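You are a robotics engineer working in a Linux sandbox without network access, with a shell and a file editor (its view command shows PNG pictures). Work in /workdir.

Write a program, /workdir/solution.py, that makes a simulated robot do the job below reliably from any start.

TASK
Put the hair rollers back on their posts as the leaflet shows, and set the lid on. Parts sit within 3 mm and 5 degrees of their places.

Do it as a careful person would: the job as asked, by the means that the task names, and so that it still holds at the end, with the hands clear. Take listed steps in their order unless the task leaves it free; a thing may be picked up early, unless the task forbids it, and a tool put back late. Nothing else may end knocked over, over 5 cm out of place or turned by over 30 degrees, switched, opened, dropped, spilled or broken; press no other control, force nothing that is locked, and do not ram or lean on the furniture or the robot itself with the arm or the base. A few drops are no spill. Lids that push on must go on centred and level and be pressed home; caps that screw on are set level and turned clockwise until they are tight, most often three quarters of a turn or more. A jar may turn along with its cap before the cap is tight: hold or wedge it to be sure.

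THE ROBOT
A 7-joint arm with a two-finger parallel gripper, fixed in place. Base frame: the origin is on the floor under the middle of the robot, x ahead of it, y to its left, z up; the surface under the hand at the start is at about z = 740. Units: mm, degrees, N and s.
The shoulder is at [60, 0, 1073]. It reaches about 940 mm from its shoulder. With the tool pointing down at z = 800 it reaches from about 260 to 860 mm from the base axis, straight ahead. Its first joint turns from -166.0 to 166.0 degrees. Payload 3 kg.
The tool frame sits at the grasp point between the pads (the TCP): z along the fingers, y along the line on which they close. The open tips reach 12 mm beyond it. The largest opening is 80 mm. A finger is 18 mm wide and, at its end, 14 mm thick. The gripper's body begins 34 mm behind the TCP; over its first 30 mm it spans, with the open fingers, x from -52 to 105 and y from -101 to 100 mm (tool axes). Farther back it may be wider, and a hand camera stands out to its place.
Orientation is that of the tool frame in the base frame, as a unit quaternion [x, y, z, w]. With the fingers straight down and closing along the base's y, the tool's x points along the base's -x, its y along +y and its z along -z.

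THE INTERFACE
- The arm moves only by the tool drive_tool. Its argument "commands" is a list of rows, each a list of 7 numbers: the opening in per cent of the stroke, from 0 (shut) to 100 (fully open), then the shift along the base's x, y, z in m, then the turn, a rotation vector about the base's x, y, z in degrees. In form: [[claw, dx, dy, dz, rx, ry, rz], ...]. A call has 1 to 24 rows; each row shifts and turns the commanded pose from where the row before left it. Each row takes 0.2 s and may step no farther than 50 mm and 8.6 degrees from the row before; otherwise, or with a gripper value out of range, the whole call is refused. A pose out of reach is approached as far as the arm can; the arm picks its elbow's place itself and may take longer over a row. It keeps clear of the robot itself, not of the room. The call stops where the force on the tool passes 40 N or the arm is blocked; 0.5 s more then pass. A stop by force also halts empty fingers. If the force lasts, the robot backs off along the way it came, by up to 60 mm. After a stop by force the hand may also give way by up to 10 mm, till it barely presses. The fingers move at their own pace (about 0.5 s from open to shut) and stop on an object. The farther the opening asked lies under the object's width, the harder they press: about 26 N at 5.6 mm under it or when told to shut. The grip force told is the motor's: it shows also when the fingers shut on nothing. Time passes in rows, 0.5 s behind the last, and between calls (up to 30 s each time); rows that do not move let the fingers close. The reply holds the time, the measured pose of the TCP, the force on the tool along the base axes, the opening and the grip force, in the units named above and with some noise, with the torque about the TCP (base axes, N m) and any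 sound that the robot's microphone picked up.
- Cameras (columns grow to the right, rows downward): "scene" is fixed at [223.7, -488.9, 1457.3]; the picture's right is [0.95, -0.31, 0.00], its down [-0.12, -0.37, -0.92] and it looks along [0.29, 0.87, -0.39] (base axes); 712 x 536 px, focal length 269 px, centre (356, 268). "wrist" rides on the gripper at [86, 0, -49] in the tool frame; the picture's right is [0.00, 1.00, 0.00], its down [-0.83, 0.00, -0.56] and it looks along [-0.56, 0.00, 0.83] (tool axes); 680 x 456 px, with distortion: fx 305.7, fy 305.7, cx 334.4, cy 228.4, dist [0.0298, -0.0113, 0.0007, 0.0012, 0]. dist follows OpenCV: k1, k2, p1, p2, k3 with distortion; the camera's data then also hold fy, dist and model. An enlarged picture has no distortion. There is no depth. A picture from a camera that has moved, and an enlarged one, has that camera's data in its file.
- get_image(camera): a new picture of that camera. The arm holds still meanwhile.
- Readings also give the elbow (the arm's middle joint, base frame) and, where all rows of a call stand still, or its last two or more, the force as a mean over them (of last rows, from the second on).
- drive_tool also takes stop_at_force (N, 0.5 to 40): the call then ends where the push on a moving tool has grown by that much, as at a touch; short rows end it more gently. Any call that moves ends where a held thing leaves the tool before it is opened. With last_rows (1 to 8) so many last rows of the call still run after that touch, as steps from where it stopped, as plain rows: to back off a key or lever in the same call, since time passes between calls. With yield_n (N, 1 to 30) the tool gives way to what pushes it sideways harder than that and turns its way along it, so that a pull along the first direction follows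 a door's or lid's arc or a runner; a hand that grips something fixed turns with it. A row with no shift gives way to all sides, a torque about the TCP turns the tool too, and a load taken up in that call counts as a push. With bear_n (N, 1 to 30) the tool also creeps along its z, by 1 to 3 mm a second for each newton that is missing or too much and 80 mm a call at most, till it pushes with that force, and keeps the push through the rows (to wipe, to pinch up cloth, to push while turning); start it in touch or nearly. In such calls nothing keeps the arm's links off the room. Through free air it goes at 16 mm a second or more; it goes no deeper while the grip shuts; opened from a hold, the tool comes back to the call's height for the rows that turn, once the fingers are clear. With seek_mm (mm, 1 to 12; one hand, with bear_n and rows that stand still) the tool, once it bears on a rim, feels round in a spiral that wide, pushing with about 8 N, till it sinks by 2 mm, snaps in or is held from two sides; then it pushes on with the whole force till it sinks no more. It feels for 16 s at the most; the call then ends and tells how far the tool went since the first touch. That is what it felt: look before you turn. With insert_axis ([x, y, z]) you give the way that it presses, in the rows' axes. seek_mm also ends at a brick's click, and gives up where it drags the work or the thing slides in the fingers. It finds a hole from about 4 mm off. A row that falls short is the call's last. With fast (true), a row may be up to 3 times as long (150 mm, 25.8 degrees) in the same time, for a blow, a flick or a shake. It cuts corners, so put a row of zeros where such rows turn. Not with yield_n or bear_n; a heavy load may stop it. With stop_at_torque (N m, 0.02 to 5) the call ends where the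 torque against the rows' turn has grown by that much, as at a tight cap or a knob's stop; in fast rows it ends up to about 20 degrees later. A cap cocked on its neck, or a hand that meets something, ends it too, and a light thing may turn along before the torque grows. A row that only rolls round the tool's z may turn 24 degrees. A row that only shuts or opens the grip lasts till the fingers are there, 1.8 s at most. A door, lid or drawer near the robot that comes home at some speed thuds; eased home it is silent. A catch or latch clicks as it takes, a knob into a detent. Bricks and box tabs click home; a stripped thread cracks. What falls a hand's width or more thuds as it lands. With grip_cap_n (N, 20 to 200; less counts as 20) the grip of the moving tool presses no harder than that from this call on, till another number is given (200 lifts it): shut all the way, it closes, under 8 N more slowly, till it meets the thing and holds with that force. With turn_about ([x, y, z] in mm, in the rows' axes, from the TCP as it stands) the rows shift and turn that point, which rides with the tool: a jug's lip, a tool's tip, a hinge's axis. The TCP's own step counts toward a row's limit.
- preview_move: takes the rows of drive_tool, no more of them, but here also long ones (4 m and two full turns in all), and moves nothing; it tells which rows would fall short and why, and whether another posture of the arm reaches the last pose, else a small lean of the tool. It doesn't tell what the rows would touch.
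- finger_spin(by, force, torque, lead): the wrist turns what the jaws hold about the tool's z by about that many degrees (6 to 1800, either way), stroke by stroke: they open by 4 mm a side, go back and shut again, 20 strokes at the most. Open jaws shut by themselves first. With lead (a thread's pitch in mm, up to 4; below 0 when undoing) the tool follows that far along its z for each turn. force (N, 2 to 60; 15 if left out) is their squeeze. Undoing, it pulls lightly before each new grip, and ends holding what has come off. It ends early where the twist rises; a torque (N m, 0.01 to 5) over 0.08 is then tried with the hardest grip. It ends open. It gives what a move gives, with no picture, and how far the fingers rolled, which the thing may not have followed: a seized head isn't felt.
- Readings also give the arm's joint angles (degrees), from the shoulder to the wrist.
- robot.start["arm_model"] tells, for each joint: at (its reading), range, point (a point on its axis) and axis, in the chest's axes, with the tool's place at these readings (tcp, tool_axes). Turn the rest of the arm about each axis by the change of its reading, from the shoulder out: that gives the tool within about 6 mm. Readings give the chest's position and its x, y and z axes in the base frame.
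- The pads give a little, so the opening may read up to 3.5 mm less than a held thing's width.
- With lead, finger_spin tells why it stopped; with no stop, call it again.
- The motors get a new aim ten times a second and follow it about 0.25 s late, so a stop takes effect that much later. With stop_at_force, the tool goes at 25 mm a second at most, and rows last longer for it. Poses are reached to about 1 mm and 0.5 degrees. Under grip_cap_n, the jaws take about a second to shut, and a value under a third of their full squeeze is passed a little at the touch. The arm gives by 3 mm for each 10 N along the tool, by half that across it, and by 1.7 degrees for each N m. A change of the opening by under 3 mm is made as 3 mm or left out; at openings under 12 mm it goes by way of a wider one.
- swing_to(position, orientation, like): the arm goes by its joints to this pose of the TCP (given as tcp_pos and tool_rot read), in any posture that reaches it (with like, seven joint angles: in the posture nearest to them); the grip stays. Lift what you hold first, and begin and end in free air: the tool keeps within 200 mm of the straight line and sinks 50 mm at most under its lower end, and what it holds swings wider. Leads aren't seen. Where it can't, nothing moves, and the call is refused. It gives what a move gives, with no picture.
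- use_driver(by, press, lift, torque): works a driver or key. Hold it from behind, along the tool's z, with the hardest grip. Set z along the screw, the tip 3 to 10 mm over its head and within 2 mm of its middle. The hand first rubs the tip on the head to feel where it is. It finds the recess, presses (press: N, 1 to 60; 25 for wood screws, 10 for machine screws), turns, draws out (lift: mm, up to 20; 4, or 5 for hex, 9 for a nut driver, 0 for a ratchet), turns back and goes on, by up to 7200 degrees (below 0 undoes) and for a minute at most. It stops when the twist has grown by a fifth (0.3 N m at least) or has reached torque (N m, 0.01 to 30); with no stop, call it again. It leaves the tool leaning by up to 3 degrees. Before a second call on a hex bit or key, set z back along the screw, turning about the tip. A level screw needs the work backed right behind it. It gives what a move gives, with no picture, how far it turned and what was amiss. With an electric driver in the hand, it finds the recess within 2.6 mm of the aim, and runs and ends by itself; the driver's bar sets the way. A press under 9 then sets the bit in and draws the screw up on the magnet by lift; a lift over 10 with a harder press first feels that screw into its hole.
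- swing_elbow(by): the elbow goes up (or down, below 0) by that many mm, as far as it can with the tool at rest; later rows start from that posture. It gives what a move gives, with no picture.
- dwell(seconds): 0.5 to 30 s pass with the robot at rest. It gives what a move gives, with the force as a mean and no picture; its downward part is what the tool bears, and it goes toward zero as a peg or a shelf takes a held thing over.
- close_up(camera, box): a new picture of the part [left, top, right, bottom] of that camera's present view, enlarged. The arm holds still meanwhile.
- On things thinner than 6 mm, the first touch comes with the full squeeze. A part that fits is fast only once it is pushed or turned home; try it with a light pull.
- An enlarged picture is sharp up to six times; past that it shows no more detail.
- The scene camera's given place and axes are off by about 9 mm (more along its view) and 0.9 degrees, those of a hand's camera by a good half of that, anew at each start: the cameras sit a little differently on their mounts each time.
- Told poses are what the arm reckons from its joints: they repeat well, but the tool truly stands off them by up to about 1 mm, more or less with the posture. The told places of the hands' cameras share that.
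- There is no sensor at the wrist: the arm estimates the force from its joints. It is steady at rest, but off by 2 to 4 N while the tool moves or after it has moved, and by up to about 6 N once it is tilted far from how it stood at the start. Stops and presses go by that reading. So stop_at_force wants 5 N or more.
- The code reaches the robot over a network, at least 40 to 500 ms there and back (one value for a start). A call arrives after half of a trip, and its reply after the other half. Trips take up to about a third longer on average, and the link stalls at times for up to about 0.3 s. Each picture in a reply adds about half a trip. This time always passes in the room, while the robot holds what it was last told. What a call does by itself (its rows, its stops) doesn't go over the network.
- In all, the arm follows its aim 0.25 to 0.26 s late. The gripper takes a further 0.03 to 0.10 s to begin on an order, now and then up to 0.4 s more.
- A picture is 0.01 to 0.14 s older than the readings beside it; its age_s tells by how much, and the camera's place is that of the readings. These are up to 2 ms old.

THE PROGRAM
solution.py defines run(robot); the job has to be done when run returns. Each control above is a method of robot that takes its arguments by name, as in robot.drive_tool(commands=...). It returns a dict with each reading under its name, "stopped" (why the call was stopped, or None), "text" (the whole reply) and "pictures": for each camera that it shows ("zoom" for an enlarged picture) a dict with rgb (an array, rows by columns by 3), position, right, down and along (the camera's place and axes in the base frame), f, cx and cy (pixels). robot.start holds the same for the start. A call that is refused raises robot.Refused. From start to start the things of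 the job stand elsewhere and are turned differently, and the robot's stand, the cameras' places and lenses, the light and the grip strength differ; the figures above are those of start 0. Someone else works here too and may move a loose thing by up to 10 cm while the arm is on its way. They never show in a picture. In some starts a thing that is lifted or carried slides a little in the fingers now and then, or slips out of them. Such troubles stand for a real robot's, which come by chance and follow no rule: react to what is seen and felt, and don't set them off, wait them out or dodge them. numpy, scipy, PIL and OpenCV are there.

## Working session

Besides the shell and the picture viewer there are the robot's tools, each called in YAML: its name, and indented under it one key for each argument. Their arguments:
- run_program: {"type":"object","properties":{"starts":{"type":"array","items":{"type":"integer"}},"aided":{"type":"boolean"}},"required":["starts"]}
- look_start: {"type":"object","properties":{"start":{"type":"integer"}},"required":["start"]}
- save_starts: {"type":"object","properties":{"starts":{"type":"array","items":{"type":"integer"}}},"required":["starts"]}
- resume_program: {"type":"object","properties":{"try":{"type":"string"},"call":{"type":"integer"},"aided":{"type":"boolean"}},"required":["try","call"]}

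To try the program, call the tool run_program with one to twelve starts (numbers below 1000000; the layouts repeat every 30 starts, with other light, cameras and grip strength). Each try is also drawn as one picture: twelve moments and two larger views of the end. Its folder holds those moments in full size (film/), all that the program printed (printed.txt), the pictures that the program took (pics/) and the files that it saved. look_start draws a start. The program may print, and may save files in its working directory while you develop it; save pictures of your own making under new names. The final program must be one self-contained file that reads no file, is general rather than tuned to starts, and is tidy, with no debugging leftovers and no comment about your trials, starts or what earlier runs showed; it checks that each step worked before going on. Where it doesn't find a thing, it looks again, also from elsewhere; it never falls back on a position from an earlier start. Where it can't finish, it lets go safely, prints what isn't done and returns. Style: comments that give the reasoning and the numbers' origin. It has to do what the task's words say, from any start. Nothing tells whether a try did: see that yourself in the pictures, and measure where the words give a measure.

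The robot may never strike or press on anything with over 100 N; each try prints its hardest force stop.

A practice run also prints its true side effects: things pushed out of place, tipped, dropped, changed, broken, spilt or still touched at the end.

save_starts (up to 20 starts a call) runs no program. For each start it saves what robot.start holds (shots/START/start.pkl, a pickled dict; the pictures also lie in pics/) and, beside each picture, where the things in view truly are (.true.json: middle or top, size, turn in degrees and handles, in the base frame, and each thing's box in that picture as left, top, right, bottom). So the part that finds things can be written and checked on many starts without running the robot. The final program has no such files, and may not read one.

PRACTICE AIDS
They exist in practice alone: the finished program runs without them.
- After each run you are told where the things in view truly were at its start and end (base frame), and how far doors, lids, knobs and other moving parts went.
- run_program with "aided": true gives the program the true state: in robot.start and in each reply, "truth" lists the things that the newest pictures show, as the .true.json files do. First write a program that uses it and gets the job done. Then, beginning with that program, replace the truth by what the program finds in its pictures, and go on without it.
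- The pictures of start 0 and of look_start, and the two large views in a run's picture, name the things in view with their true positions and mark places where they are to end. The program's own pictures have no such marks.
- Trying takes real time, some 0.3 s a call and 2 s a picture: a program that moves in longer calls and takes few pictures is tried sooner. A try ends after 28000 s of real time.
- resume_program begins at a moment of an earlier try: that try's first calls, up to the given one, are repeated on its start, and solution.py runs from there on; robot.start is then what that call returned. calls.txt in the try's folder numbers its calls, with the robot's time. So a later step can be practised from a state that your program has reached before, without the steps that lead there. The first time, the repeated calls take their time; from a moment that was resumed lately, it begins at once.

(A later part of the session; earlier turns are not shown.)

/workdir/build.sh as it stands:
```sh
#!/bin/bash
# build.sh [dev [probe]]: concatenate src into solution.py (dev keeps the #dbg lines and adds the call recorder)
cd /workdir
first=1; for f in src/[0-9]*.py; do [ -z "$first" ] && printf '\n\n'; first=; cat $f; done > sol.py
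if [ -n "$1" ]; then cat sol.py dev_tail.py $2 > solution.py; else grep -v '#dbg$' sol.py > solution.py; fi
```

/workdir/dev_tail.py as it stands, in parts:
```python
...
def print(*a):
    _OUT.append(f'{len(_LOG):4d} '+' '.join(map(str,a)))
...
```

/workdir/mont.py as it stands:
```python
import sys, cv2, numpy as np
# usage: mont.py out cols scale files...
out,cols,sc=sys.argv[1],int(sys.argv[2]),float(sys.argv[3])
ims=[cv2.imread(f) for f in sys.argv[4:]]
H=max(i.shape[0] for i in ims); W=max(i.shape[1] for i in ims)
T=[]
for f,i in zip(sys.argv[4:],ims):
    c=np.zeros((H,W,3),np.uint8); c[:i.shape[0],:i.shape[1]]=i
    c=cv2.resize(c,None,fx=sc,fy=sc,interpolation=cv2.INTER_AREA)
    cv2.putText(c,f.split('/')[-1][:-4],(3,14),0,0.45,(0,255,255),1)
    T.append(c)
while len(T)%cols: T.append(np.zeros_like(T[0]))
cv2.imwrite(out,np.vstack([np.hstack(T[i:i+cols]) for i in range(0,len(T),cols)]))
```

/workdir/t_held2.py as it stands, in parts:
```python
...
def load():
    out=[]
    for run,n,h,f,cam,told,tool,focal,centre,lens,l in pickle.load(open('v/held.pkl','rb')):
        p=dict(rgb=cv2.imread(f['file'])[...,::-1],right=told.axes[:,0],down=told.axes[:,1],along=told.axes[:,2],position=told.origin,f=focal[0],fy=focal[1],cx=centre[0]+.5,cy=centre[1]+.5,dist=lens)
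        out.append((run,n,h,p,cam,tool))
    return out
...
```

run_program:
  starts: [301,302,303,304,313,314,321,315,329,317]

```text
start 301: the program ran to its end; ended at 1027 s after 640 calls; force stops 0; side effects: none; picture: runs/045_start301/film.png
truly, at the start (base frame, mm): large hair roller middle [497.0, 204.0, 771.0], turned 57.0 degrees; large hair roller middle [494.0, 53.0, 771.0], turned 63.0 degrees; large hair roller middle [671.0, 207.0, 771.0], turned 63.0 degrees; large hair roller middle [778.0, 253.0, 771.0], turned 88.0 degrees; medium hair roller middle [600.0, 112.0, 771.0], turned 28.0 degrees; medium hair roller middle [649.0, 38.0, 771.0], turned 100.0 degrees; medium hair roller middle [797.0, 145.0, 771.0], turned 83.0 degrees; medium hair roller middle [873.0, 116.0, 755.0], turned 88.0 degrees; small hair roller middle [359.0, 225.0, 771.0], turned 66.0 degrees; small hair roller middle [577.0, 168.0, 771.0], turned 81.0 degrees; small hair roller middle [589.0, 52.0, 771.0], turned -116.0 degrees; small hair roller middle [671.0, 122.0, 771.0], turned 85.0 degrees; small hair roller middle [743.0, 145.0, 752.0], turned -11.0 degrees; clear lid middle [698.0, 612.0, 789.0], turned -1.0 degrees; white pump middle [618.0, -30.0, 812.0], turned 90.0 degrees; screw collar middle [524.0, -20.0, 748.0], turned 90.0 degrees
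truly, at the end (base frame, mm): large hair roller middle [686.0, 464.0, 812.0], turned 73.0 degrees; large hair roller middle [687.0, 352.0, 812.0], turned 101.0 degrees; large hair roller middle [686.0, 297.0, 812.0], turned 63.0 degrees; large hair roller middle [686.0, 408.0, 812.0], turned 111.0 degrees; medium hair roller middle [633.0, 408.0, 812.0], turned 12.0 degrees; medium hair roller middle [633.0, 353.0, 812.0], turned -147.0 degrees; medium hair roller middle [633.0, 464.0, 812.0], turned 110.0 degrees; medium hair roller middle [633.0, 297.0, 812.0], turned -178.0 degrees; small hair roller middle [586.0, 335.0, 812.0], turned -107.0 degrees; small hair roller middle [585.0, 470.0, 812.0], turned 105.0 degrees; small hair roller middle [585.0, 380.0, 812.0], turned 5.0 degrees; small hair roller middle [585.0, 425.0, 812.0], turned -171.0 degrees; small hair roller middle [585.0, 290.0, 812.0], turned -159.0 degrees; clear lid middle [635.0, 381.0, 823.0], turned 90.0 degrees; roller heater middle [635.0, 380.0, 784.0], turned -90.0 degrees; screw collar middle [524.0, -20.0, 748.0], turned 90.0 degrees
Setback: the arm did not get where it was sent (stopped in row 4: the held thing left the tool; the commanded pose is now the measured one)
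Done: the rollers are on their posts and the lid is on.

start 302: the program ran to its end; ended at 926 s after 507 calls; force stops 0; side effects: none; picture: runs/045_start302/film.png
truly, at the start (base frame, mm): large hair roller middle [539.0, 210.0, 771.0], turned 102.0 degrees; large hair roller middle [468.0, 25.0, 771.0], turned 125.0 degrees; large hair roller middle [650.0, 178.0, 771.0], turned 92.0 degrees; large hair roller middle [801.0, 142.0, 771.0], turned 91.0 degrees; medium hair roller middle [589.0, 117.0, 771.0], turned 79.0 degrees; medium hair roller middle [696.0, 71.0, 771.0], turned 99.0 degrees; medium hair roller middle [795.0, 281.0, 771.0], turned 107.0 degrees; medium hair roller middle [832.0, 58.0, 755.0], turned 117.0 degrees; small hair roller middle [487.0, 133.0, 771.0], turned 55.0 degrees; small hair roller middle [481.0, 235.0, 771.0], turned 108.0 degrees; small hair roller middle [560.0, 58.0, 771.0], turned 10.0 degrees; small hair roller middle [638.0, 112.0, 771.0], turned 83.0 degrees; small hair roller middle [724.0, 172.0, 752.0], turned -19.0 degrees; clear lid middle [519.0, 613.0, 789.0], turned -1.0 degrees; pump spout middle [528.0, -232.0, 751.0], turned -15.0 degrees; white pump middle [618.0, -30.0, 812.0], turned 90.0 degrees
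truly, at the end (base frame, mm): large hair roller middle [686.0, 352.0, 812.0], turned 117.0 degrees; large hair roller middle [686.0, 296.0, 812.0], turned 170.0 degrees; large hair roller middle [686.0, 464.0, 812.0], turned 114.0 degrees; large hair roller middle [686.0, 408.0, 812.0], turned 128.0 degrees; medium hair roller middle [633.0, 464.0, 812.0], turned 102.0 degrees; medium hair roller middle [633.0, 409.0, 812.0], turned -165.0 degrees; medium hair roller middle [633.0, 353.0, 812.0], turned 122.0 degrees; medium hair roller middle [633.0, 297.0, 812.0], turned -179.0 degrees; small hair roller middle [585.0, 381.0, 812.0], turned 126.0 degrees; small hair roller middle [585.0, 470.0, 812.0], turned 114.0 degrees; small hair roller middle [585.0, 336.0, 812.0], turned 63.0 degrees; small hair roller middle [585.0, 425.0, 812.0], turned -175.0 degrees; small hair roller middle [585.0, 291.0, 812.0], turned -90.0 degrees; clear lid middle [635.0, 381.0, 823.0], turned 90.0 degrees; roller heater middle [635.0, 380.0, 784.0], turned -90.0 degrees; screw collar middle [524.0, -20.0, 748.0], turned 90.0 degrees
Done: the rollers are on their posts and the lid is on.

start 303: the program ran to its end; ended at 831 s after 469 calls; force stops 0; side effects: none; picture: runs/045_start303/film.png
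truly, at the start (base frame, mm): large hair roller middle [468.0, 311.0, 771.0], turned 109.0 degrees; large hair roller middle [431.0, 215.0, 771.0], turned 100.0 degrees; large hair roller middle [673.0, 252.0, 771.0], turned 105.0 degrees; large hair roller middle [779.0, 173.0, 771.0], turned 94.0 degrees; medium hair roller middle [529.0, 247.0, 771.0], turned 147.0 degrees; medium hair roller middle [687.0, 124.0, 771.0], turned 64.0 degrees; medium hair roller middle [786.0, 237.0, 771.0], turned 74.0 degrees; medium hair roller middle [777.0, 109.0, 755.0], turned 117.0 degrees; small hair roller middle [538.0, 150.0, 771.0], turned 107.0 degrees; small hair roller middle [581.0, 226.0, 771.0], turned 93.0 degrees; small hair roller middle [616.0, 98.0, 771.0], turned 54.0 degrees; small hair roller middle [613.0, 163.0, 771.0], turned 95.0 degrees; small hair roller middle [727.0, 218.0, 752.0], turned 0.0 degrees; clear lid middle [591.0, 669.0, 789.0], turned 1.0 degrees; white pump middle [618.0, 20.0, 812.0], turned 90.0 degrees; screw collar middle [524.0, 30.0, 748.0], turned 90.0 degrees
truly, at the end (base frame, mm): large hair roller middle [685.0, 458.0, 812.0], turned 116.0 degrees; large hair roller middle [687.0, 347.0, 812.0], turned 116.0 degrees; large hair roller middle [685.0, 403.0, 812.0], turned 101.0 degrees; large hair roller middle [685.0, 515.0, 812.0], turned 109.0 degrees; medium hair roller middle [633.0, 515.0, 812.0], turned 153.0 degrees; medium hair roller middle [633.0, 402.0, 812.0], turned 162.0 degrees; medium hair roller middle [632.0, 458.0, 812.0], turned 96.0 degrees; medium hair roller middle [633.0, 347.0, 812.0], turned -174.0 degrees; small hair roller middle [584.0, 431.0, 812.0], turned 152.0 degrees; small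 hair roller middle [584.0, 521.0, 812.0], turned 109.0 degrees; small hair roller middle [585.0, 385.0, 812.0], turned 161.0 degrees; small hair roller middle [585.0, 475.0, 812.0], turned -168.0 degrees; small hair roller middle [585.0, 340.0, 812.0], turned -171.0 degrees; clear lid middle [634.0, 430.0, 823.0], turned -90.0 degrees; roller heater middle [635.0, 430.0, 784.0], turned -90.0 degrees; screw collar middle [524.0, 30.0, 748.0], turned 90.0 degrees
Done: the rollers are on their posts and the lid is on.

start 304: the program ran to its end; ended at 1193 s after 755 calls; force stops 0; side effects: none; picture: runs/045_start304/film.png
truly, at the start (base frame, mm): large hair roller middle [455.0, 166.0, 771.0], turned 130.0 degrees; large hair roller middle [424.0, 49.0, 771.0], turned 110.0 degrees; large hair roller middle [674.0, 149.0, 771.0], turned 96.0 degrees; large hair roller middle [836.0, 52.0, 771.0], turned 91.0 degrees; medium hair roller middle [545.0, 167.0, 771.0], turned -140.0 degrees; medium hair roller middle [583.0, 68.0, 771.0], turned 112.0 degrees; medium hair roller middle [767.0, 265.0, 771.0], turned -91.0 degrees; medium hair roller middle [783.0, -8.0, 755.0], turned 89.0 degrees; small hair roller middle [484.0, 64.0, 771.0], turned 73.0 degrees; small hair roller middle [598.0, 152.0, 771.0], turned 103.0 degrees; small hair roller middle [635.0, -14.0, 771.0], turned 61.0 degrees; small hair roller middle [684.0, 93.0, 771.0], turned 98.0 degrees; small hair roller middle [768.0, 142.0, 752.0], turned 16.0 degrees; clear lid middle [618.0, 578.0, 789.0], turned -1.0 degrees
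truly, at the end (base frame, mm): large hair roller middle [687.0, 302.0, 812.0], turned 153.0 degrees; large hair roller middle [686.0, 246.0, 812.0], turned 155.0 degrees; large hair roller middle [687.0, 358.0, 812.0], turned 96.0 degrees; large hair roller middle [687.0, 414.0, 812.0], turned 120.0 degrees; medium hair roller middle [633.0, 358.0, 812.0], turned -143.0 degrees; medium hair roller middle [633.0, 414.0, 812.0], turned 143.0 degrees; medium hair roller middle [633.0, 303.0, 812.0], turned 164.0 degrees; medium hair roller middle [634.0, 246.0, 812.0], turned -174.0 degrees; small hair roller middle [585.0, 331.0, 812.0], turned 157.0 degrees; small hair roller middle [586.0, 375.0, 812.0], turned 179.0 degrees; small hair roller middle [585.0, 285.0, 812.0], turned -163.0 degrees; small hair roller middle [585.0, 420.0, 812.0], turned 127.0 degrees; small hair roller middle [585.0, 241.0, 812.0], turned -171.0 degrees; clear lid middle [636.0, 331.0, 823.0], turned 90.0 degrees; roller heater middle [635.0, 330.0, 784.0], turned -90.0 degrees; screw collar middle [524.0, -70.0, 748.0], turned 90.0 degrees
Setback: the lid has slipped out of the fingers
Setback: the lid does not go down on the heater
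Done: the rollers are on their posts and the lid is on.

start 313: the program ran to its end; ended at 827 s after 474 calls; force stops 0; side effects: none; picture: runs/045_start313/film.png
truly, at the start (base frame, mm): large hair roller middle [513.0, 152.0, 771.0], turned 104.0 degrees; large hair roller middle [432.0, 13.0, 771.0], turned 63.0 degrees; large hair roller middle [648.0, 154.0, 771.0], turned 100.0 degrees; large hair roller middle [855.0, 89.0, 771.0], turned 118.0 degrees; medium hair roller middle [573.0, 85.0, 771.0], turned 107.0 degrees; medium hair roller middle [650.0, -13.0, 771.0], turned 92.0 degrees; medium hair roller middle [785.0, 135.0, 771.0], turned 99.0 degrees; medium hair roller middle [790.0, -12.0, 755.0], turned 111.0 degrees; small hair roller middle [495.0, 54.0, 771.0], turned 163.0 degrees; small hair roller middle [502.0, 220.0, 771.0], turned 88.0 degrees; small hair roller middle [521.0, 5.0, 771.0], turned 76.0 degrees; small hair roller middle [777.0, 78.0, 771.0], turned 120.0 degrees; small hair roller middle [649.0, 52.0, 752.0], turned 19.0 degrees; clear lid middle [632.0, 567.0, 789.0], turned 4.0 degrees; roller heater middle [635.0, 330.0, 784.0], turned -90.0 degrees; white pump middle [618.0, -80.0, 812.0], turned 90.0 degrees
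truly, at the end (base frame, mm): large hair roller middle [687.0, 414.0, 812.0], turned 120.0 degrees; large hair roller middle [686.0, 303.0, 812.0], turned 116.0 degrees; large hair roller middle [687.0, 357.0, 812.0], turned 84.0 degrees; large hair roller middle [687.0, 245.0, 812.0], turned 149.0 degrees; medium hair roller middle [633.0, 414.0, 812.0], turned 138.0 degrees; medium hair roller middle [633.0, 302.0, 812.0], turned -156.0 degrees; medium hair roller middle [633.0, 357.0, 812.0], turned 113.0 degrees; medium hair roller middle [633.0, 246.0, 812.0], turned -173.0 degrees; small hair roller middle [585.0, 285.0, 812.0], turned -153.0 degrees; small hair roller middle [585.0, 331.0, 812.0], turned 149.0 degrees; small hair roller middle [586.0, 420.0, 812.0], turned 120.0 degrees; small hair roller middle [585.0, 374.0, 812.0], turned -137.0 degrees; small hair roller middle [585.0, 240.0, 812.0], turned -171.0 degrees; clear lid middle [636.0, 329.0, 823.0], turned 90.0 degrees; roller heater middle [635.0, 330.0, 784.0], turned -90.0 degrees; screw collar middle [524.0, -70.0, 748.0], turned 90.0 degrees
Done: the rollers are on their posts and the lid is on.

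start 314: the program ran to its end; ended at 821 s after 490 calls; force stops 0; side effects: none; picture: runs/045_start314/film.png
truly, at the start (base frame, mm): large hair roller middle [534.0, 229.0, 771.0], turned 102.0 degrees; large hair roller middle [539.0, 89.0, 771.0], turned 61.0 degrees; large hair roller middle [653.0, 239.0, 771.0], turned 109.0 degrees; large hair roller middle [784.0, 176.0, 771.0], turned 87.0 degrees; medium hair roller middle [594.0, 158.0, 771.0], turned 96.0 degrees; medium hair roller middle [663.0, 93.0, 771.0], turned 112.0 degrees; medium hair roller middle [771.0, 288.0, 771.0], turned 65.0 degrees; medium hair roller middle [867.0, 148.0, 755.0], turned 101.0 degrees; small hair roller middle [494.0, 149.0, 771.0], turned 149.0 degrees; small hair roller middle [499.0, 308.0, 771.0], turned 82.0 degrees; small hair roller middle [602.0, 98.0, 771.0], turned 100.0 degrees; small hair roller middle [650.0, 175.0, 771.0], turned 70.0 degrees; small hair roller middle [732.0, 176.0, 752.0], turned 7.0 degrees; clear lid middle [594.0, 689.0, 789.0], turned 5.0 degrees; roller heater middle [635.0, 430.0, 784.0], turned -90.0 degrees; white pump middle [618.0, 20.0, 812.0], turned 90.0 degrees
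truly, at the end (base frame, mm): large hair roller middle [686.0, 403.0, 812.0], turned 125.0 degrees; large hair roller middle [686.0, 459.0, 812.0], turned 99.0 degrees; large hair roller middle [686.0, 346.0, 812.0], turned 123.0 degrees; large hair roller middle [686.0, 515.0, 812.0], turned 110.0 degrees; medium hair roller middle [633.0, 458.0, 812.0], turned 104.0 degrees; medium hair roller middle [633.0, 403.0, 812.0], turned -143.0 degrees; medium hair roller middle [633.0, 515.0, 812.0], turned 80.0 degrees; medium hair roller middle [633.0, 347.0, 812.0], turned -165.0 degrees; small hair roller middle [584.0, 430.0, 812.0], turned -143.0 degrees; small hair roller middle [584.0, 476.0, 812.0], turned 157.0 degrees; small hair roller middle [585.0, 386.0, 812.0], turned -171.0 degrees; small hair roller middle [585.0, 521.0, 812.0], turned 93.0 degrees; small hair roller middle [584.0, 340.0, 812.0], turned -171.0 degrees; clear lid middle [635.0, 431.0, 823.0], turned 90.0 degrees; roller heater middle [635.0, 430.0, 784.0], turned -90.0 degrees; screw collar middle [524.0, 30.0, 748.0], turned 90.0 degrees
Done: the rollers are on their posts and the lid is on.

start 321: the program ran to its end; ended at 813 s after 479 calls; force stops 0; side effects: none; picture: runs/045_start321/film.png
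truly, at the start (base frame, mm): large hair roller middle [462.0, 340.0, 771.0], turned 103.0 degrees; large hair roller middle [444.0, 134.0, 771.0], turned 109.0 degrees; large hair roller middle [670.0, 255.0, 771.0], turned 90.0 degrees; large hair roller middle [801.0, 170.0, 771.0], turned 66.0 degrees; medium hair roller middle [551.0, 235.0, 771.0], turned 73.0 degrees; medium hair roller middle [592.0, 168.0, 771.0], turned 82.0 degrees; medium hair roller middle [795.0, 231.0, 771.0], turned 100.0 degrees; medium hair roller middle [873.0, 151.0, 755.0], turned 93.0 degrees; small hair roller middle [481.0, 283.0, 771.0], turned 67.0 degrees; small hair roller middle [601.0, 247.0, 771.0], turned 103.0 degrees; small hair roller middle [617.0, 96.0, 771.0], turned 58.0 degrees; small hair roller middle [666.0, 155.0, 771.0], turned 80.0 degrees; small hair roller middle [744.0, 210.0, 752.0], turned -7.0 degrees; clear lid middle [644.0, 672.0, 789.0], turned -5.0 degrees
truly, at the end (base frame, mm): large hair roller middle [686.0, 458.0, 812.0], turned 96.0 degrees; large hair roller middle [686.0, 346.0, 812.0], turned 131.0 degrees; large hair roller middle [687.0, 514.0, 812.0], turned 83.0 degrees; large hair roller middle [686.0, 402.0, 812.0], turned 74.0 degrees; medium hair roller middle [633.0, 401.0, 812.0], turned 88.0 degrees; medium hair roller middle [634.0, 514.0, 812.0], turned 106.0 degrees; medium hair roller middle [633.0, 458.0, 812.0], turned 121.0 degrees; medium hair roller middle [633.0, 346.0, 812.0], turned -179.0 degrees; small hair roller middle [586.0, 475.0, 812.0], turned 143.0 degrees; small hair roller middle [585.0, 430.0, 812.0], turned 162.0 degrees; small hair roller middle [585.0, 384.0, 812.0], turned 161.0 degrees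; small hair roller middle [584.0, 520.0, 812.0], turned 102.0 degrees; small hair roller middle [585.0, 340.0, 812.0], turned -164.0 degrees; clear lid middle [635.0, 430.0, 823.0], turned 91.0 degrees; roller heater middle [635.0, 430.0, 784.0], turned -90.0 degrees; screw collar middle [524.0, 30.0, 748.0], turned 90.0 degrees
Done: the rollers are on their posts and the lid is on.

start 315: the program ran to its end; ended at 1055 s after 588 calls; force stops 0; side effects: none; picture: runs/045_start315/film.png
truly, at the start (base frame, mm): large hair roller middle [436.0, 323.0, 771.0], turned 73.0 degrees; large hair roller middle [416.0, 229.0, 771.0], turned 102.0 degrees; large hair roller middle [674.0, 292.0, 771.0], turned 88.0 degrees; large hair roller middle [783.0, 360.0, 771.0], turned 106.0 degrees; medium hair roller middle [509.0, 294.0, 771.0], turned 83.0 degrees; medium hair roller middle [587.0, 248.0, 771.0], turned 93.0 degrees; medium hair roller middle [774.0, 431.0, 771.0], turned 107.0 degrees; medium hair roller middle [751.0, 172.0, 755.0], turned 61.0 degrees; small hair roller middle [542.0, 231.0, 771.0], turned 83.0 degrees; small hair roller middle [493.0, 350.0, 771.0], turned 61.0 degrees; small hair roller middle [601.0, 199.0, 771.0], turned 68.0 degrees; small hair roller middle [782.0, 237.0, 771.0], turned 88.0 degrees; small hair roller middle [729.0, 268.0, 752.0], turned 1.0 degrees; clear lid middle [573.0, 741.0, 789.0], turned 3.0 degrees; roller heater middle [635.0, 480.0, 784.0], turned -90.0 degrees
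truly, at the end (base frame, mm): large hair roller middle [686.0, 452.0, 812.0], turned 81.0 degrees; large hair roller middle [686.0, 396.0, 812.0], turned 117.0 degrees; large hair roller middle [687.0, 508.0, 812.0], turned 117.0 degrees; large hair roller middle [686.0, 564.0, 812.0], turned 144.0 degrees; medium hair roller middle [633.0, 508.0, 812.0], turned 82.0 degrees; medium hair roller middle [633.0, 564.0, 812.0], turned 73.0 degrees; medium hair roller middle [634.0, 452.0, 812.0], turned -125.0 degrees; medium hair roller middle [633.0, 395.0, 812.0], turned -179.0 degrees; small hair roller middle [585.0, 526.0, 812.0], turned 179.0 degrees; small hair roller middle [585.0, 570.0, 812.0], turned 61.0 degrees; small hair roller middle [585.0, 436.0, 812.0], turned 81.0 degrees; small hair roller middle [585.0, 480.0, 812.0], turned 162.0 degrees; small hair roller middle [585.0, 391.0, 812.0], turned -158.0 degrees; clear lid middle [635.0, 481.0, 823.0], turned 90.0 degrees; roller heater middle [635.0, 480.0, 784.0], turned -90.0 degrees; screw collar middle [524.0, 80.0, 748.0], turned 90.0 degrees
Setback: the arm did not get where it was sent (stopped in row 4: the held thing left the tool; the commanded pose is now the measured one)
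Setback: the arm did not get where it was sent (stopped in row 5: the held thing left the tool; the commanded pose is now the measured one)
Done: the rollers are on their posts and the lid is on.

start 329: the program ran to its end; ended at 826 s after 475 calls; force stops 0; side effects: none; picture: runs/045_start329/film.png
truly, at the start (base frame, mm): large hair roller middle [514.0, 163.0, 771.0], turned 120.0 degrees; large hair roller middle [453.0, 92.0, 771.0], turned 120.0 degrees; large hair roller middle [772.0, 242.0, 771.0], turned 74.0 degrees; large hair roller middle [836.0, 62.0, 771.0], turned 98.0 degrees; medium hair roller middle [650.0, 148.0, 771.0], turned 68.0 degrees; medium hair roller middle [672.0, -18.0, 771.0], turned 88.0 degrees; medium hair roller middle [778.0, 169.0, 771.0], turned 110.0 degrees; medium hair roller middle [743.0, -23.0, 755.0], turned 100.0 degrees; small hair roller middle [527.0, 50.0, 771.0], turned 134.0 degrees; small hair roller middle [572.0, 105.0, 771.0], turned 90.0 degrees; small hair roller middle [492.0, 1.0, 771.0], turned 85.0 degrees; small hair roller middle [615.0, 73.0, 771.0], turned 104.0 degrees; small hair roller middle [717.0, 106.0, 752.0], turned 12.0 degrees; clear lid middle [682.0, 567.0, 789.0], turned 0.0 degrees; white pump middle [618.0, -80.0, 812.0], turned 90.0 degrees; white pump middle [680.0, -80.0, 812.0], turned 90.0 degrees
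truly, at the end (base frame, mm): large hair roller middle [686.0, 302.0, 812.0], turned 108.0 degrees; large hair roller middle [686.0, 246.0, 812.0], turned 151.0 degrees; large hair roller middle [686.0, 414.0, 812.0], turned 90.0 degrees; large hair roller middle [686.0, 358.0, 812.0], turned 136.0 degrees; medium hair roller middle [633.0, 358.0, 812.0], turned 53.0 degrees; medium hair roller middle [633.0, 302.0, 812.0], turned -46.0 degrees; medium hair roller middle [633.0, 414.0, 812.0], turned 133.0 degrees; medium hair roller middle [633.0, 246.0, 812.0], turned -137.0 degrees; small hair roller middle [585.0, 331.0, 812.0], turned -143.0 degrees; small hair roller middle [586.0, 375.0, 812.0], turned -176.0 degrees; small hair roller middle [586.0, 285.0, 812.0], turned 137.0 degrees; small hair roller middle [586.0, 420.0, 812.0], turned 134.0 degrees; small hair roller middle [585.0, 240.0, 812.0], turned -152.0 degrees; clear lid middle [635.0, 330.0, 823.0], turned -90.0 degrees; roller heater middle [635.0, 330.0, 784.0], turned -90.0 degrees; screw collar middle [524.0, -70.0, 748.0], turned 90.0 degrees
Done: the rollers are on their posts and the lid is on.

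start 317: the program ran to its end; ended at 1155 s after 583 calls; force stops 0; side effects: none; picture: runs/045_start317/film.png
truly, at the start (base frame, mm): large hair roller middle [227.0, 457.0, 771.0], turned -154.0 degrees; large hair roller middle [365.0, 441.0, 771.0], turned -145.0 degrees; large hair roller middle [253.0, 666.0, 771.0], turned 168.0 degrees; large hair roller middle [323.0, 781.0, 771.0], turned -158.0 degrees; medium hair roller middle [250.0, 548.0, 771.0], turned -148.0 degrees; medium hair roller middle [427.0, 654.0, 771.0], turned -172.0 degrees; medium hair roller middle [156.0, 799.0, 771.0], turned -163.0 degrees; medium hair roller middle [403.0, 761.0, 755.0], turned -173.0 degrees; small hair roller middle [328.0, 573.0, 771.0], turned 142.0 degrees; small hair roller middle [135.0, 478.0, 771.0], turned 170.0 degrees; small hair roller middle [400.0, 502.0, 771.0], turned 168.0 degrees; small hair roller middle [317.0, 665.0, 771.0], turned -145.0 degrees; small hair roller middle [290.0, 721.0, 752.0], turned 81.0 degrees; clear lid middle [-185.0, 633.0, 789.0], turned 80.0 degrees; screw collar middle [470.0, 524.0, 748.0], turned 180.0 degrees; white pump middle [480.0, 618.0, 812.0], turned 180.0 degrees
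truly, at the end (base frame, mm): large hair roller middle [-14.0, 686.0, 812.0], turned -131.0 degrees; large hair roller middle [43.0, 686.0, 812.0], turned -63.0 degrees; large hair roller middle [98.0, 686.0, 812.0], turned 160.0 degrees; large hair roller middle [154.0, 687.0, 812.0], turned 172.0 degrees; medium hair roller middle [-14.0, 633.0, 812.0], turned -140.0 degrees; medium hair roller middle [98.0, 633.0, 812.0], turned 88.0 degrees; medium hair roller middle [42.0, 633.0, 812.0], turned -148.0 degrees; medium hair roller middle [154.0, 633.0, 812.0], turned -123.0 degrees; small hair roller middle [25.0, 585.0, 812.0], turned 111.0 degrees; small hair roller middle [115.0, 585.0, 812.0], turned -130.0 degrees; small hair roller middle [71.0, 585.0, 812.0], turned -69.0 degrees; small hair roller middle [-20.0, 585.0, 812.0], turned -126.0 degrees; small hair roller middle [160.0, 585.0, 812.0], turned -69.0 degrees; clear lid middle [70.0, 635.0, 823.0], turned 0.0 degrees; roller heater middle [70.0, 635.0, 784.0], turned 0.0 degrees; screw collar middle [470.0, 524.0, 748.0], turned 180.0 degrees
Setback: the arm did not get where it was sent (stopped in row 7: the held thing left the tool; the commanded pose is now the measured one)
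Done: the rollers are on their posts and the lid is on.
```

```bash
cd /workdir; cp solution.py final_045.py; cmp solution.py runs/045_start304/solution.py && echo same; ls runs/045_start304 runs/045_start304/film; cat runs/045_start304/printed.txt
```

```text
same
runs/045_start304:
calls.txt
film
film.png
pics
printed.txt
solution.py

runs/045_start304/film:
00_0s.png
01_53s.png
02_92s.png
03_134s.png
04_191s.png
05_274s.png
06_429s.png
07_597s.png
08_779s.png
09_917s.png
10_1071s.png
11_1193s.png
Setback: the lid has slipped out of the fingers
Setback: the lid does not go down on the heater
Done: the rollers are on their posts and the lid is on.
```

View /workdir/runs/045_start304/film.png

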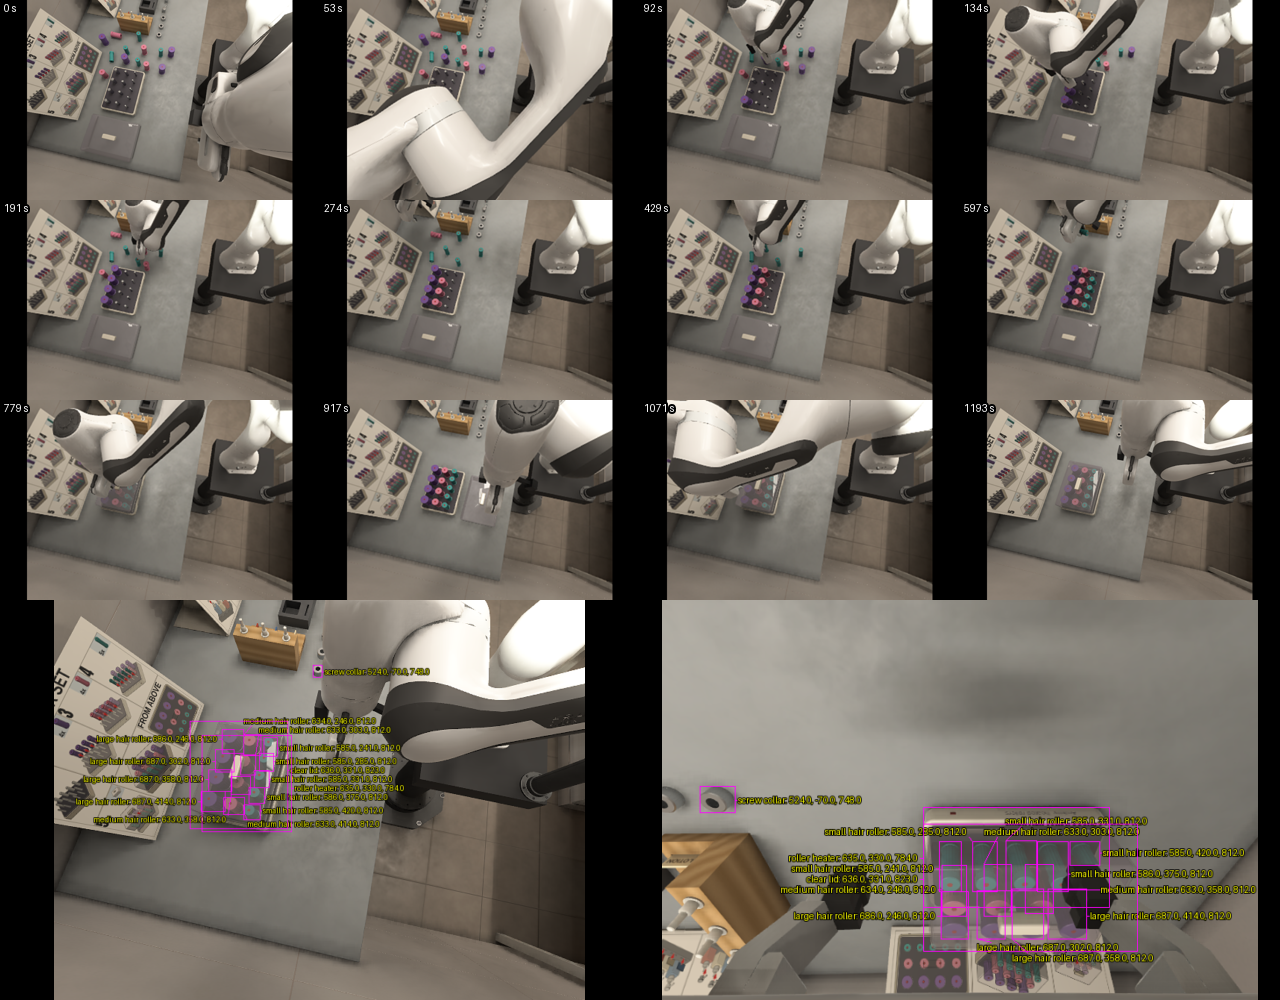

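```bash
cd /workdir; awk '$2>735 && $2<1130' runs/045_start304/calls.txt | grep -v preview | awk '{printf "%s:%s:%s ", $1,int($2),substr($4,1,1)}'; echo; ls runs/045_start304/pics/*.png | awk -F/ '{print $NF}' | awk -F_ '$1>440' | tr '\n' ' ' | sed 's/_wrist.png//g'
```

```text
437:735:d 438:736:d 440:742:d 441:744:d 442:744:g 443:745:d 444:749:d 445:749:g 446:750:d 447:752:d 448:754:d 449:756:d 450:757:d 452:761:d 453:761:g 455:764:d 456:764:g 458:767:d 459:767:g 461:773:d 462:773:g 464:778:d 465:778:g 467:780:d 468:781:d 469:784:d 470:785:d 471:786:d 472:787:d 473:788:d 474:790:d 476:796:d 477:796:g 478:798:d 479:803:d 480:803:g 481:804:d 482:806:d 483:808:d 485:809:d 486:810:g 488:812:d 489:812:g 491:816:d 492:816:g 494:821:d 495:822:g 497:824:d 498:824:g 500:826:d 501:827:d 502:830:d 503:831:d 504:832:d 505:833:d 506:834:d 507:835:d 509:840:d 510:840:g 511:841:d 512:845:d 513:845:g 514:846:d 515:848:d 516:850:d 517:852:d 518:853:d 520:857:d 521:857:g 523:860:d 524:860:g 526:863:d 527:863:g 529:869:d 530:869:g 532:874:d 533:874:g 535:875:d 536:877:d 537:879:d 538:881:d 539:882:d 540:883:d 541:884:d 542:885:d 544:892:d 545:892:g 546:893:d 547:898:d 548:899:g 549:900:d 550:901:d 551:903:d 552:905:d 553:906:d 555:908:d 556:908:g 558:912:d 559:912:g 561:916:d 562:917:g 564:920:d 565:920:g 567:923:d 568:923:g 570:928:d 571:928:g 573:931:d 574:931:g 576:933:d 577:934:d 578:937:d 579:938:d 580:939:d 581:940:d 582:942:d 583:943:d 585:948:d 586:948:g 587:949:d 588:953:d 589:953:g 590:954:d 591:956:d 592:957:d 594:964:d 595:964:g 596:965:d 597:970:d 598:970:g 599:971:d 600:973:d 601:974:d 602:976:d 604:981:d 605:981:g 607:984:d 608:984:g 610:986:d 611:986:g 613:990:d 614:990:g 616:993:d 617:993:g 619:998:d 620:998:g 622:1002:d 623:1002:g 625:1010:d 626:1012:d 627:1012:g 629:1016:d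 630:1016:g 632:1020:d 633:1020:g 635:1023:d 636:1023:g 638:1027:d 639:1027:g 641:1032:d 642:1032:g 644:1035:d 645:1035:g 647:1036:d 648:1037:d 649:1040:d 650:1042:d 651:1043:d 652:1044:d 653:1045:d 654:1046:d 656:1051:d 657:1051:g 658:1052:d 659:1056:d 660:1056:g 661:1057:d 662:1059:d 663:1061:d 664:1063:d 665:1064:d 667:1068:d 668:1068:g 670:1071:d 671:1071:g 673:1074:d 674:1074:g 676:1080:d 677:1080:g 679:1085:d 680:1085:g 682:1087:d 683:1088:d 684:1091:d 685:1092:d 686:1093:d 687:1094:d 688:1095:d 689:1096:d 691:1103:d 692:1103:g 693:1104:d 694:1109:d 695:1109:g 696:1110:d 697:1112:d 698:1114:d 699:1116:d 700:1117:d 702:1119:d 703:1119:g 705:1123:d 706:1123:g 708:1128:d 709:1128:g 
449 454 458 461 464 467 470 473 476 490 493 501 504 507 510 514 526 529 535 538 541 545 548 560 563 571 574 577 581 584 596 599 607 610 614 617 620 623 626 638 641 647 651 658 661 664 667 670 673 676 680 684 687 690 693 696 699 711 714 722 726 729 732 735 747 750 758 761 765 768 771 774 777 789 792 800 803 806 810 
```

```bash
cd /workdir; cat > t_tmp.py <<'E'
import glob,json,sys,numpy as np
run='runs/045_start304'
calls=[l.split() for l in open(run+'/calls.txt') if l[0].isdigit()]
g=[(int(c[0]),float(c[1])) for c in calls if c[3]=='get_image']
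files=[f for f in sorted(glob.glob(run+'/pics/*_wrist.png'),key=lambda f:int(f.split('/')[-1].split('_')[0])) if '/000_' not in f]
print(len(g),len(files))
for (n,t),f in zip(g,files):
    if n in (442,445,453,477,480,486,510,513,545,548,586,589,595,598,657,660): 
        j=json.load(open(f[:-4]+'.json')); print(n,t,f.split('/')[-1],np.round(j['position']))
E
python3 t_tmp.py
```

```text
156 156
442 744.5 490_wrist.png [633. 237. 990.]
445 749.6 493_wrist.png [634. 237. 919.]
453 761.9 501_wrist.png [ 509.  330. 1123.]
477 796.9 526_wrist.png [ 325.  310. 1002.]
480 803.8 529_wrist.png [324. 311. 898.]
486 810.0 535_wrist.png [ 287.  311. 1121.]
510 840.5 560_wrist.png [ 635.  242. 1002.]
513 845.6 563_wrist.png [633. 241. 930.]
545 892.3 596_wrist.png [ 326.  350. 1003.]
548 899.0 599_wrist.png [324. 352. 896.]
586 948.2 638_wrist.png [ 634.  242. 1003.]
589 953.4 641_wrist.png [635. 243. 930.]
595 964.1 647_wrist.png [ 413.  266. 1005.]
598 970.4 651_wrist.png [414. 262. 902.]
657 1051.4 711_wrist.png [ 634.  241. 1002.]
660 1056.5 714_wrist.png [634. 242. 931.]
```

```bash
cd /workdir/runs/045_start304/pics; python3 /workdir/mont.py /workdir/v/l304.png 3 0.85 490_wrist.png 493_wrist.png 501_wrist.png 560_wrist.png 563_wrist.png 571_wrist.png 638_wrist.png 641_wrist.png 714_wrist.png
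```

```text
(no output)
```

View /workdir/v/l304.png

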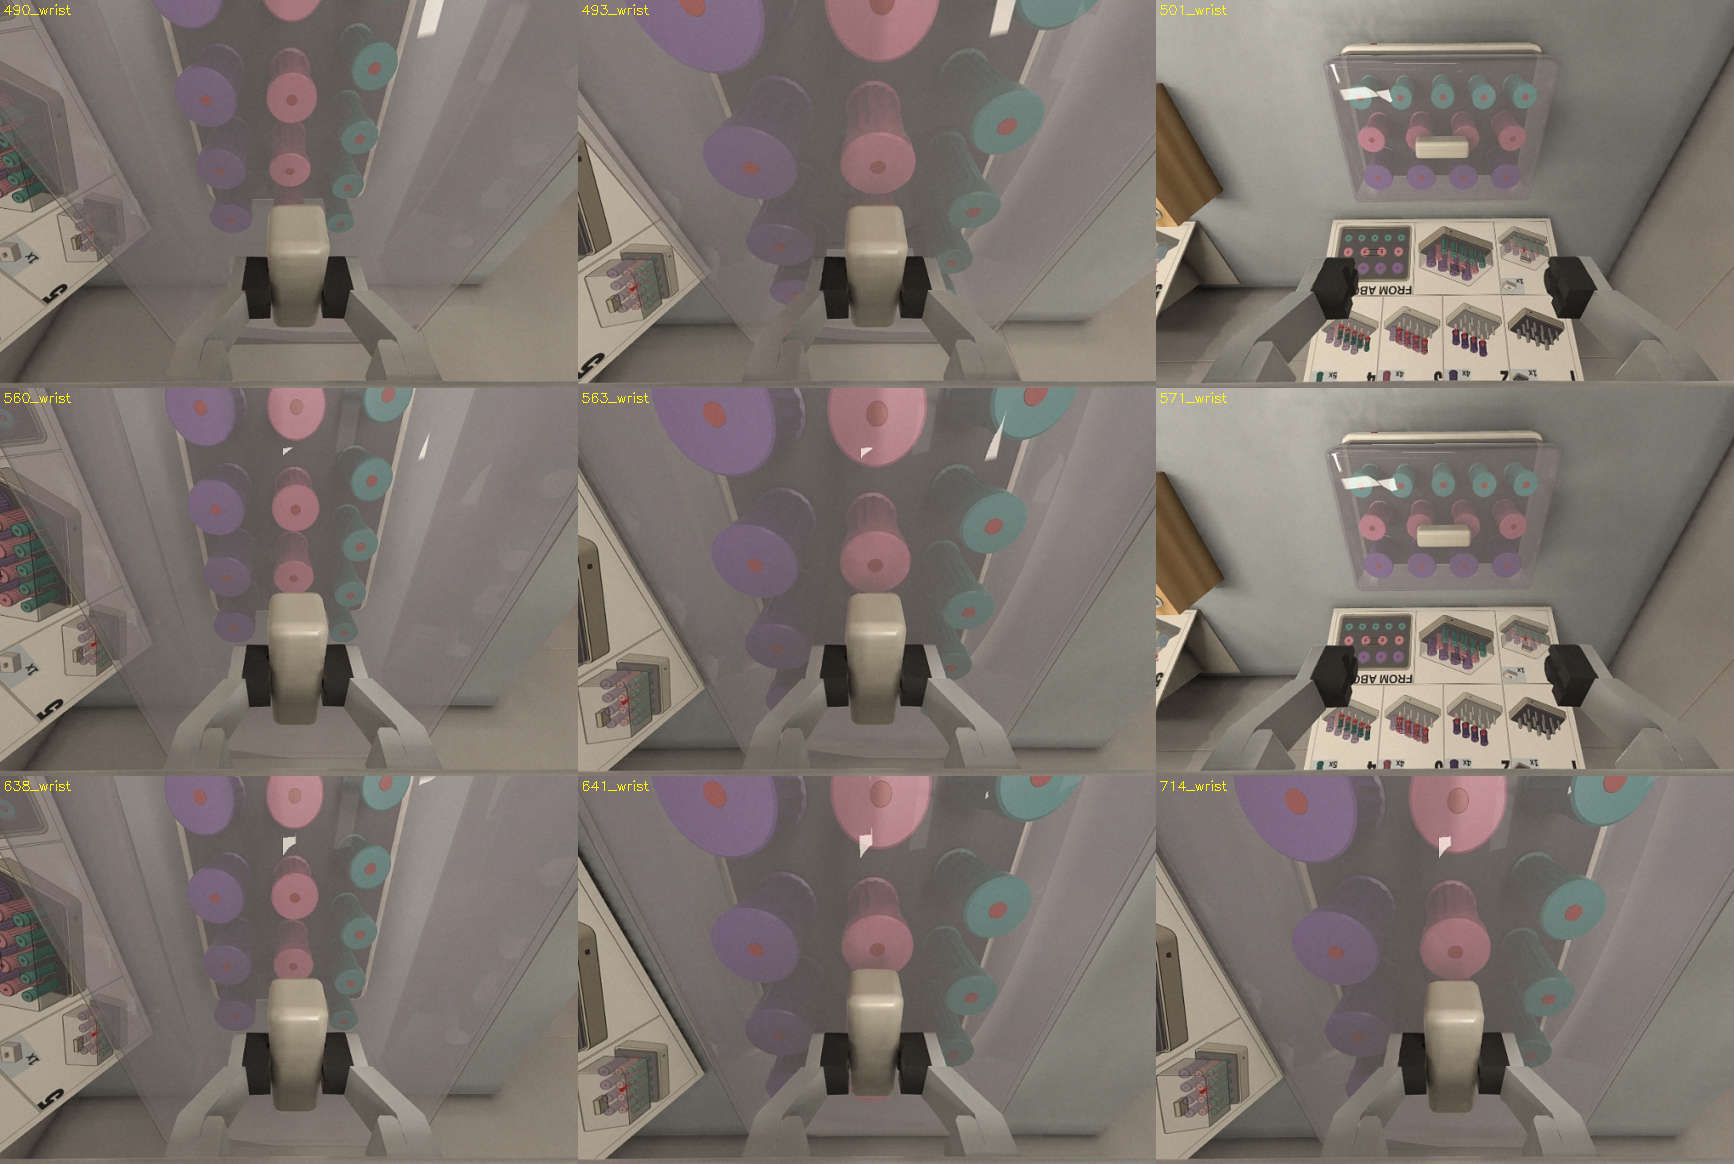

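```bash
cd /workdir; printf 'def run(robot):\n    pass\n' > solution.py
```

```text
(no output)
```

resume_program:
  try: "045_start304"
  call: 453

```text
start 304: the program ran to its end; ended at 762 s after 0 calls; force stops 0; side effects: none; picture: runs/046_start304/film.png
truly, at the start (base frame, mm): large hair roller middle [455.0, 166.0, 771.0], turned 130.0 degrees; large hair roller middle [424.0, 49.0, 771.0], turned 110.0 degrees; large hair roller middle [674.0, 149.0, 771.0], turned 96.0 degrees; large hair roller middle [836.0, 52.0, 771.0], turned 91.0 degrees; medium hair roller middle [545.0, 167.0, 771.0], turned -140.0 degrees; medium hair roller middle [583.0, 68.0, 771.0], turned 112.0 degrees; medium hair roller middle [767.0, 265.0, 771.0], turned -91.0 degrees; medium hair roller middle [783.0, -8.0, 755.0], turned 89.0 degrees; small hair roller middle [484.0, 64.0, 771.0], turned 73.0 degrees; small hair roller middle [598.0, 152.0, 771.0], turned 103.0 degrees; small hair roller middle [635.0, -14.0, 771.0], turned 61.0 degrees; small hair roller middle [684.0, 93.0, 771.0], turned 98.0 degrees; small hair roller middle [768.0, 142.0, 752.0], turned 16.0 degrees; clear lid middle [618.0, 578.0, 789.0], turned -1.0 degrees
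truly, at the end (base frame, mm): large hair roller middle [687.0, 302.0, 812.0], turned 153.0 degrees; large hair roller middle [686.0, 246.0, 812.0], turned 155.0 degrees; large hair roller middle [687.0, 358.0, 812.0], turned 96.0 degrees; large hair roller middle [687.0, 414.0, 812.0], turned 120.0 degrees; medium hair roller middle [633.0, 358.0, 812.0], turned -142.0 degrees; medium hair roller middle [633.0, 414.0, 812.0], turned 143.0 degrees; medium hair roller middle [633.0, 303.0, 812.0], turned 164.0 degrees; medium hair roller middle [634.0, 246.0, 812.0], turned -174.0 degrees; small hair roller middle [585.0, 331.0, 812.0], turned 157.0 degrees; small hair roller middle [586.0, 375.0, 812.0], turned 179.0 degrees; small hair roller middle [585.0, 284.0, 812.0], turned -163.0 degrees; small hair roller middle [585.0, 420.0, 812.0], turned 127.0 degrees; small hair roller middle [585.0, 241.0, 812.0], turned -171.0 degrees; clear lid middle [635.0, 330.0, 823.0], turned 90.0 degrees; roller heater middle [635.0, 330.0, 784.0], turned -90.0 degrees; leaflet middle [934.0, 330.0, 873.0], turned -90.0 degrees
```

resume_program:
  try: "045_start304"
  call: 521

```text
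start 304: the program ran to its end; ended at 858 s after 0 calls; force stops 0; side effects: none; picture: runs/047_start304/film.png
truly, at the start (base frame, mm): large hair roller middle [455.0, 166.0, 771.0], turned 130.0 degrees; large hair roller middle [424.0, 49.0, 771.0], turned 110.0 degrees; large hair roller middle [674.0, 149.0, 771.0], turned 96.0 degrees; large hair roller middle [836.0, 52.0, 771.0], turned 91.0 degrees; medium hair roller middle [545.0, 167.0, 771.0], turned -140.0 degrees; medium hair roller middle [583.0, 68.0, 771.0], turned 112.0 degrees; medium hair roller middle [767.0, 265.0, 771.0], turned -91.0 degrees; medium hair roller middle [783.0, -8.0, 755.0], turned 89.0 degrees; small hair roller middle [484.0, 64.0, 771.0], turned 73.0 degrees; small hair roller middle [598.0, 152.0, 771.0], turned 103.0 degrees; small hair roller middle [635.0, -14.0, 771.0], turned 61.0 degrees; small hair roller middle [684.0, 93.0, 771.0], turned 98.0 degrees; small hair roller middle [768.0, 142.0, 752.0], turned 16.0 degrees; clear lid middle [618.0, 578.0, 789.0], turned -1.0 degrees
truly, at the end (base frame, mm): large hair roller middle [687.0, 302.0, 812.0], turned 153.0 degrees; large hair roller middle [686.0, 246.0, 812.0], turned 155.0 degrees; large hair roller middle [687.0, 358.0, 812.0], turned 96.0 degrees; large hair roller middle [687.0, 414.0, 812.0], turned 120.0 degrees; medium hair roller middle [633.0, 358.0, 812.0], turned -142.0 degrees; medium hair roller middle [633.0, 414.0, 812.0], turned 143.0 degrees; medium hair roller middle [633.0, 303.0, 812.0], turned 164.0 degrees; medium hair roller middle [634.0, 246.0, 812.0], turned -174.0 degrees; small hair roller middle [585.0, 331.0, 812.0], turned 157.0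 degrees; small hair roller middle [586.0, 375.0, 812.0], turned 179.0 degrees; small hair roller middle [585.0, 284.0, 812.0], turned -163.0 degrees; small hair roller middle [585.0, 420.0, 812.0], turned 127.0 degrees; small hair roller middle [585.0, 241.0, 812.0], turned -171.0 degrees; clear lid middle [635.0, 321.0, 826.0], turned 90.0 degrees; roller heater middle [635.0, 330.0, 784.0], turned -90.0 degrees; leaflet middle [934.0, 330.0, 873.0], turned -90.0 degrees
```

```bash
cd /workdir; ./build.sh; cmp solution.py final_045.py && echo restored
```

```text
restored
```

```bash
cd /workdir; ./build.sh dev; grep -h "lid at" runs/037*/out.txt runs/044*/out.txt | awk '{$1="";print}' | grep -E "at \[ *-?[0-9]\.[0-9]* +-?[0-9]\.[0-9]* +-?[0-9]\." 
```

```text
 lid at [0.4 0.1 0.9] [-0.4 0. 0. ]
 lid at [ 0.3 -0.6 0.6] [-0.1 0. 0. ]
 lid at [-0.9 -0.1 1.1] [ 0.3 0. -0. ]
 lid at [-0.4 -0.6 0.7] [-0.4 -0. -0. ]
 lid at [-0.4 -0.2 0.6] [ 0. -0. -0.]
 lid at [ 0.7 -0.1 0.7] [-0.4 -0. -0. ]
 lid at [-0.1 -0.1 0.2] [ 0.3 -0. -0. ]
 lid at [ 0.2 -0.5 0.2] [-0.4 0. 0. ]
 lid at [-0.3 -0.1 0.7] [ 0.4 0. -0. ]
 lid at [-0.1 -1. 0.4] [ 0.1 0. -0. ]
 lid at [-0.2 -1. 0.6] [-0. -0. -0.]
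 lid at [-0.2 0.1 0.4] [-0.4 -0. -0. ]
 lid at [0.3 0.1 1.2] [ 0.1 0. -0. ]
 lid at [-0.4 0.4 1.3] [-0.2 -0. -0. ]
 lid at [ 0.6 -0.6 1.3] [-0.1 0. 0. ]
```

run_program:
  starts: [304]

```text
start 304: the program ran to its end; ended at 1363 s after 836 calls; force stops 0; side effects: none; picture: runs/048_start304/film.png
truly, at the start (base frame, mm): large hair roller middle [455.0, 166.0, 771.0], turned 130.0 degrees; large hair roller middle [424.0, 49.0, 771.0], turned 110.0 degrees; large hair roller middle [674.0, 149.0, 771.0], turned 96.0 degrees; large hair roller middle [836.0, 52.0, 771.0], turned 91.0 degrees; medium hair roller middle [545.0, 167.0, 771.0], turned -140.0 degrees; medium hair roller middle [583.0, 68.0, 771.0], turned 112.0 degrees; medium hair roller middle [767.0, 265.0, 771.0], turned -91.0 degrees; medium hair roller middle [783.0, -8.0, 755.0], turned 89.0 degrees; small hair roller middle [484.0, 64.0, 771.0], turned 73.0 degrees; small hair roller middle [598.0, 152.0, 771.0], turned 103.0 degrees; small hair roller middle [635.0, -14.0, 771.0], turned 61.0 degrees; small hair roller middle [684.0, 93.0, 771.0], turned 98.0 degrees; small hair roller middle [768.0, 142.0, 752.0], turned 16.0 degrees; clear lid middle [618.0, 578.0, 789.0], turned -1.0 degrees
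truly, at the end (base frame, mm): large hair roller middle [686.0, 359.0, 812.0], turned 153.0 degrees; large hair roller middle [686.0, 302.0, 812.0], turned 156.0 degrees; large hair roller middle [685.0, 246.0, 812.0], turned 44.0 degrees; large hair roller middle [686.0, 414.0, 812.0], turned 113.0 degrees; medium hair roller middle [632.0, 358.0, 812.0], turned -141.0 degrees; medium hair roller middle [633.0, 415.0, 812.0], turned 143.0 degrees; medium hair roller middle [633.0, 302.0, 812.0], turned 163.0 degrees; medium hair roller middle [633.0, 246.0, 812.0], turned -172.0 degrees; small hair roller middle [585.0, 330.0, 812.0], turned 157.0 degrees; small hair roller middle [585.0, 376.0, 812.0], turned 179.0 degrees; small hair roller middle [586.0, 240.0, 812.0], turned 45.0 degrees; small hair roller middle [585.0, 421.0, 812.0], turned 128.0 degrees; small hair roller middle [585.0, 285.0, 812.0], turned -170.0 degrees; clear lid middle [635.0, 331.0, 823.0], turned 90.0 degrees; roller heater middle [635.0, 330.0, 784.0], turned -90.0 degrees; screw collar middle [524.0, -70.0, 748.0], turned 90.0 degrees
1004 s;   58 Setback: the arm did not get where it was sent (stopped in row 4: |  441 Setback: the arm did not get where it was sent (stopped in row 10 |  542 Setback: the arm did not get where it was sent (stopped in row 5: |  836 Done: the rollers are on their posts and the lid is on.
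```

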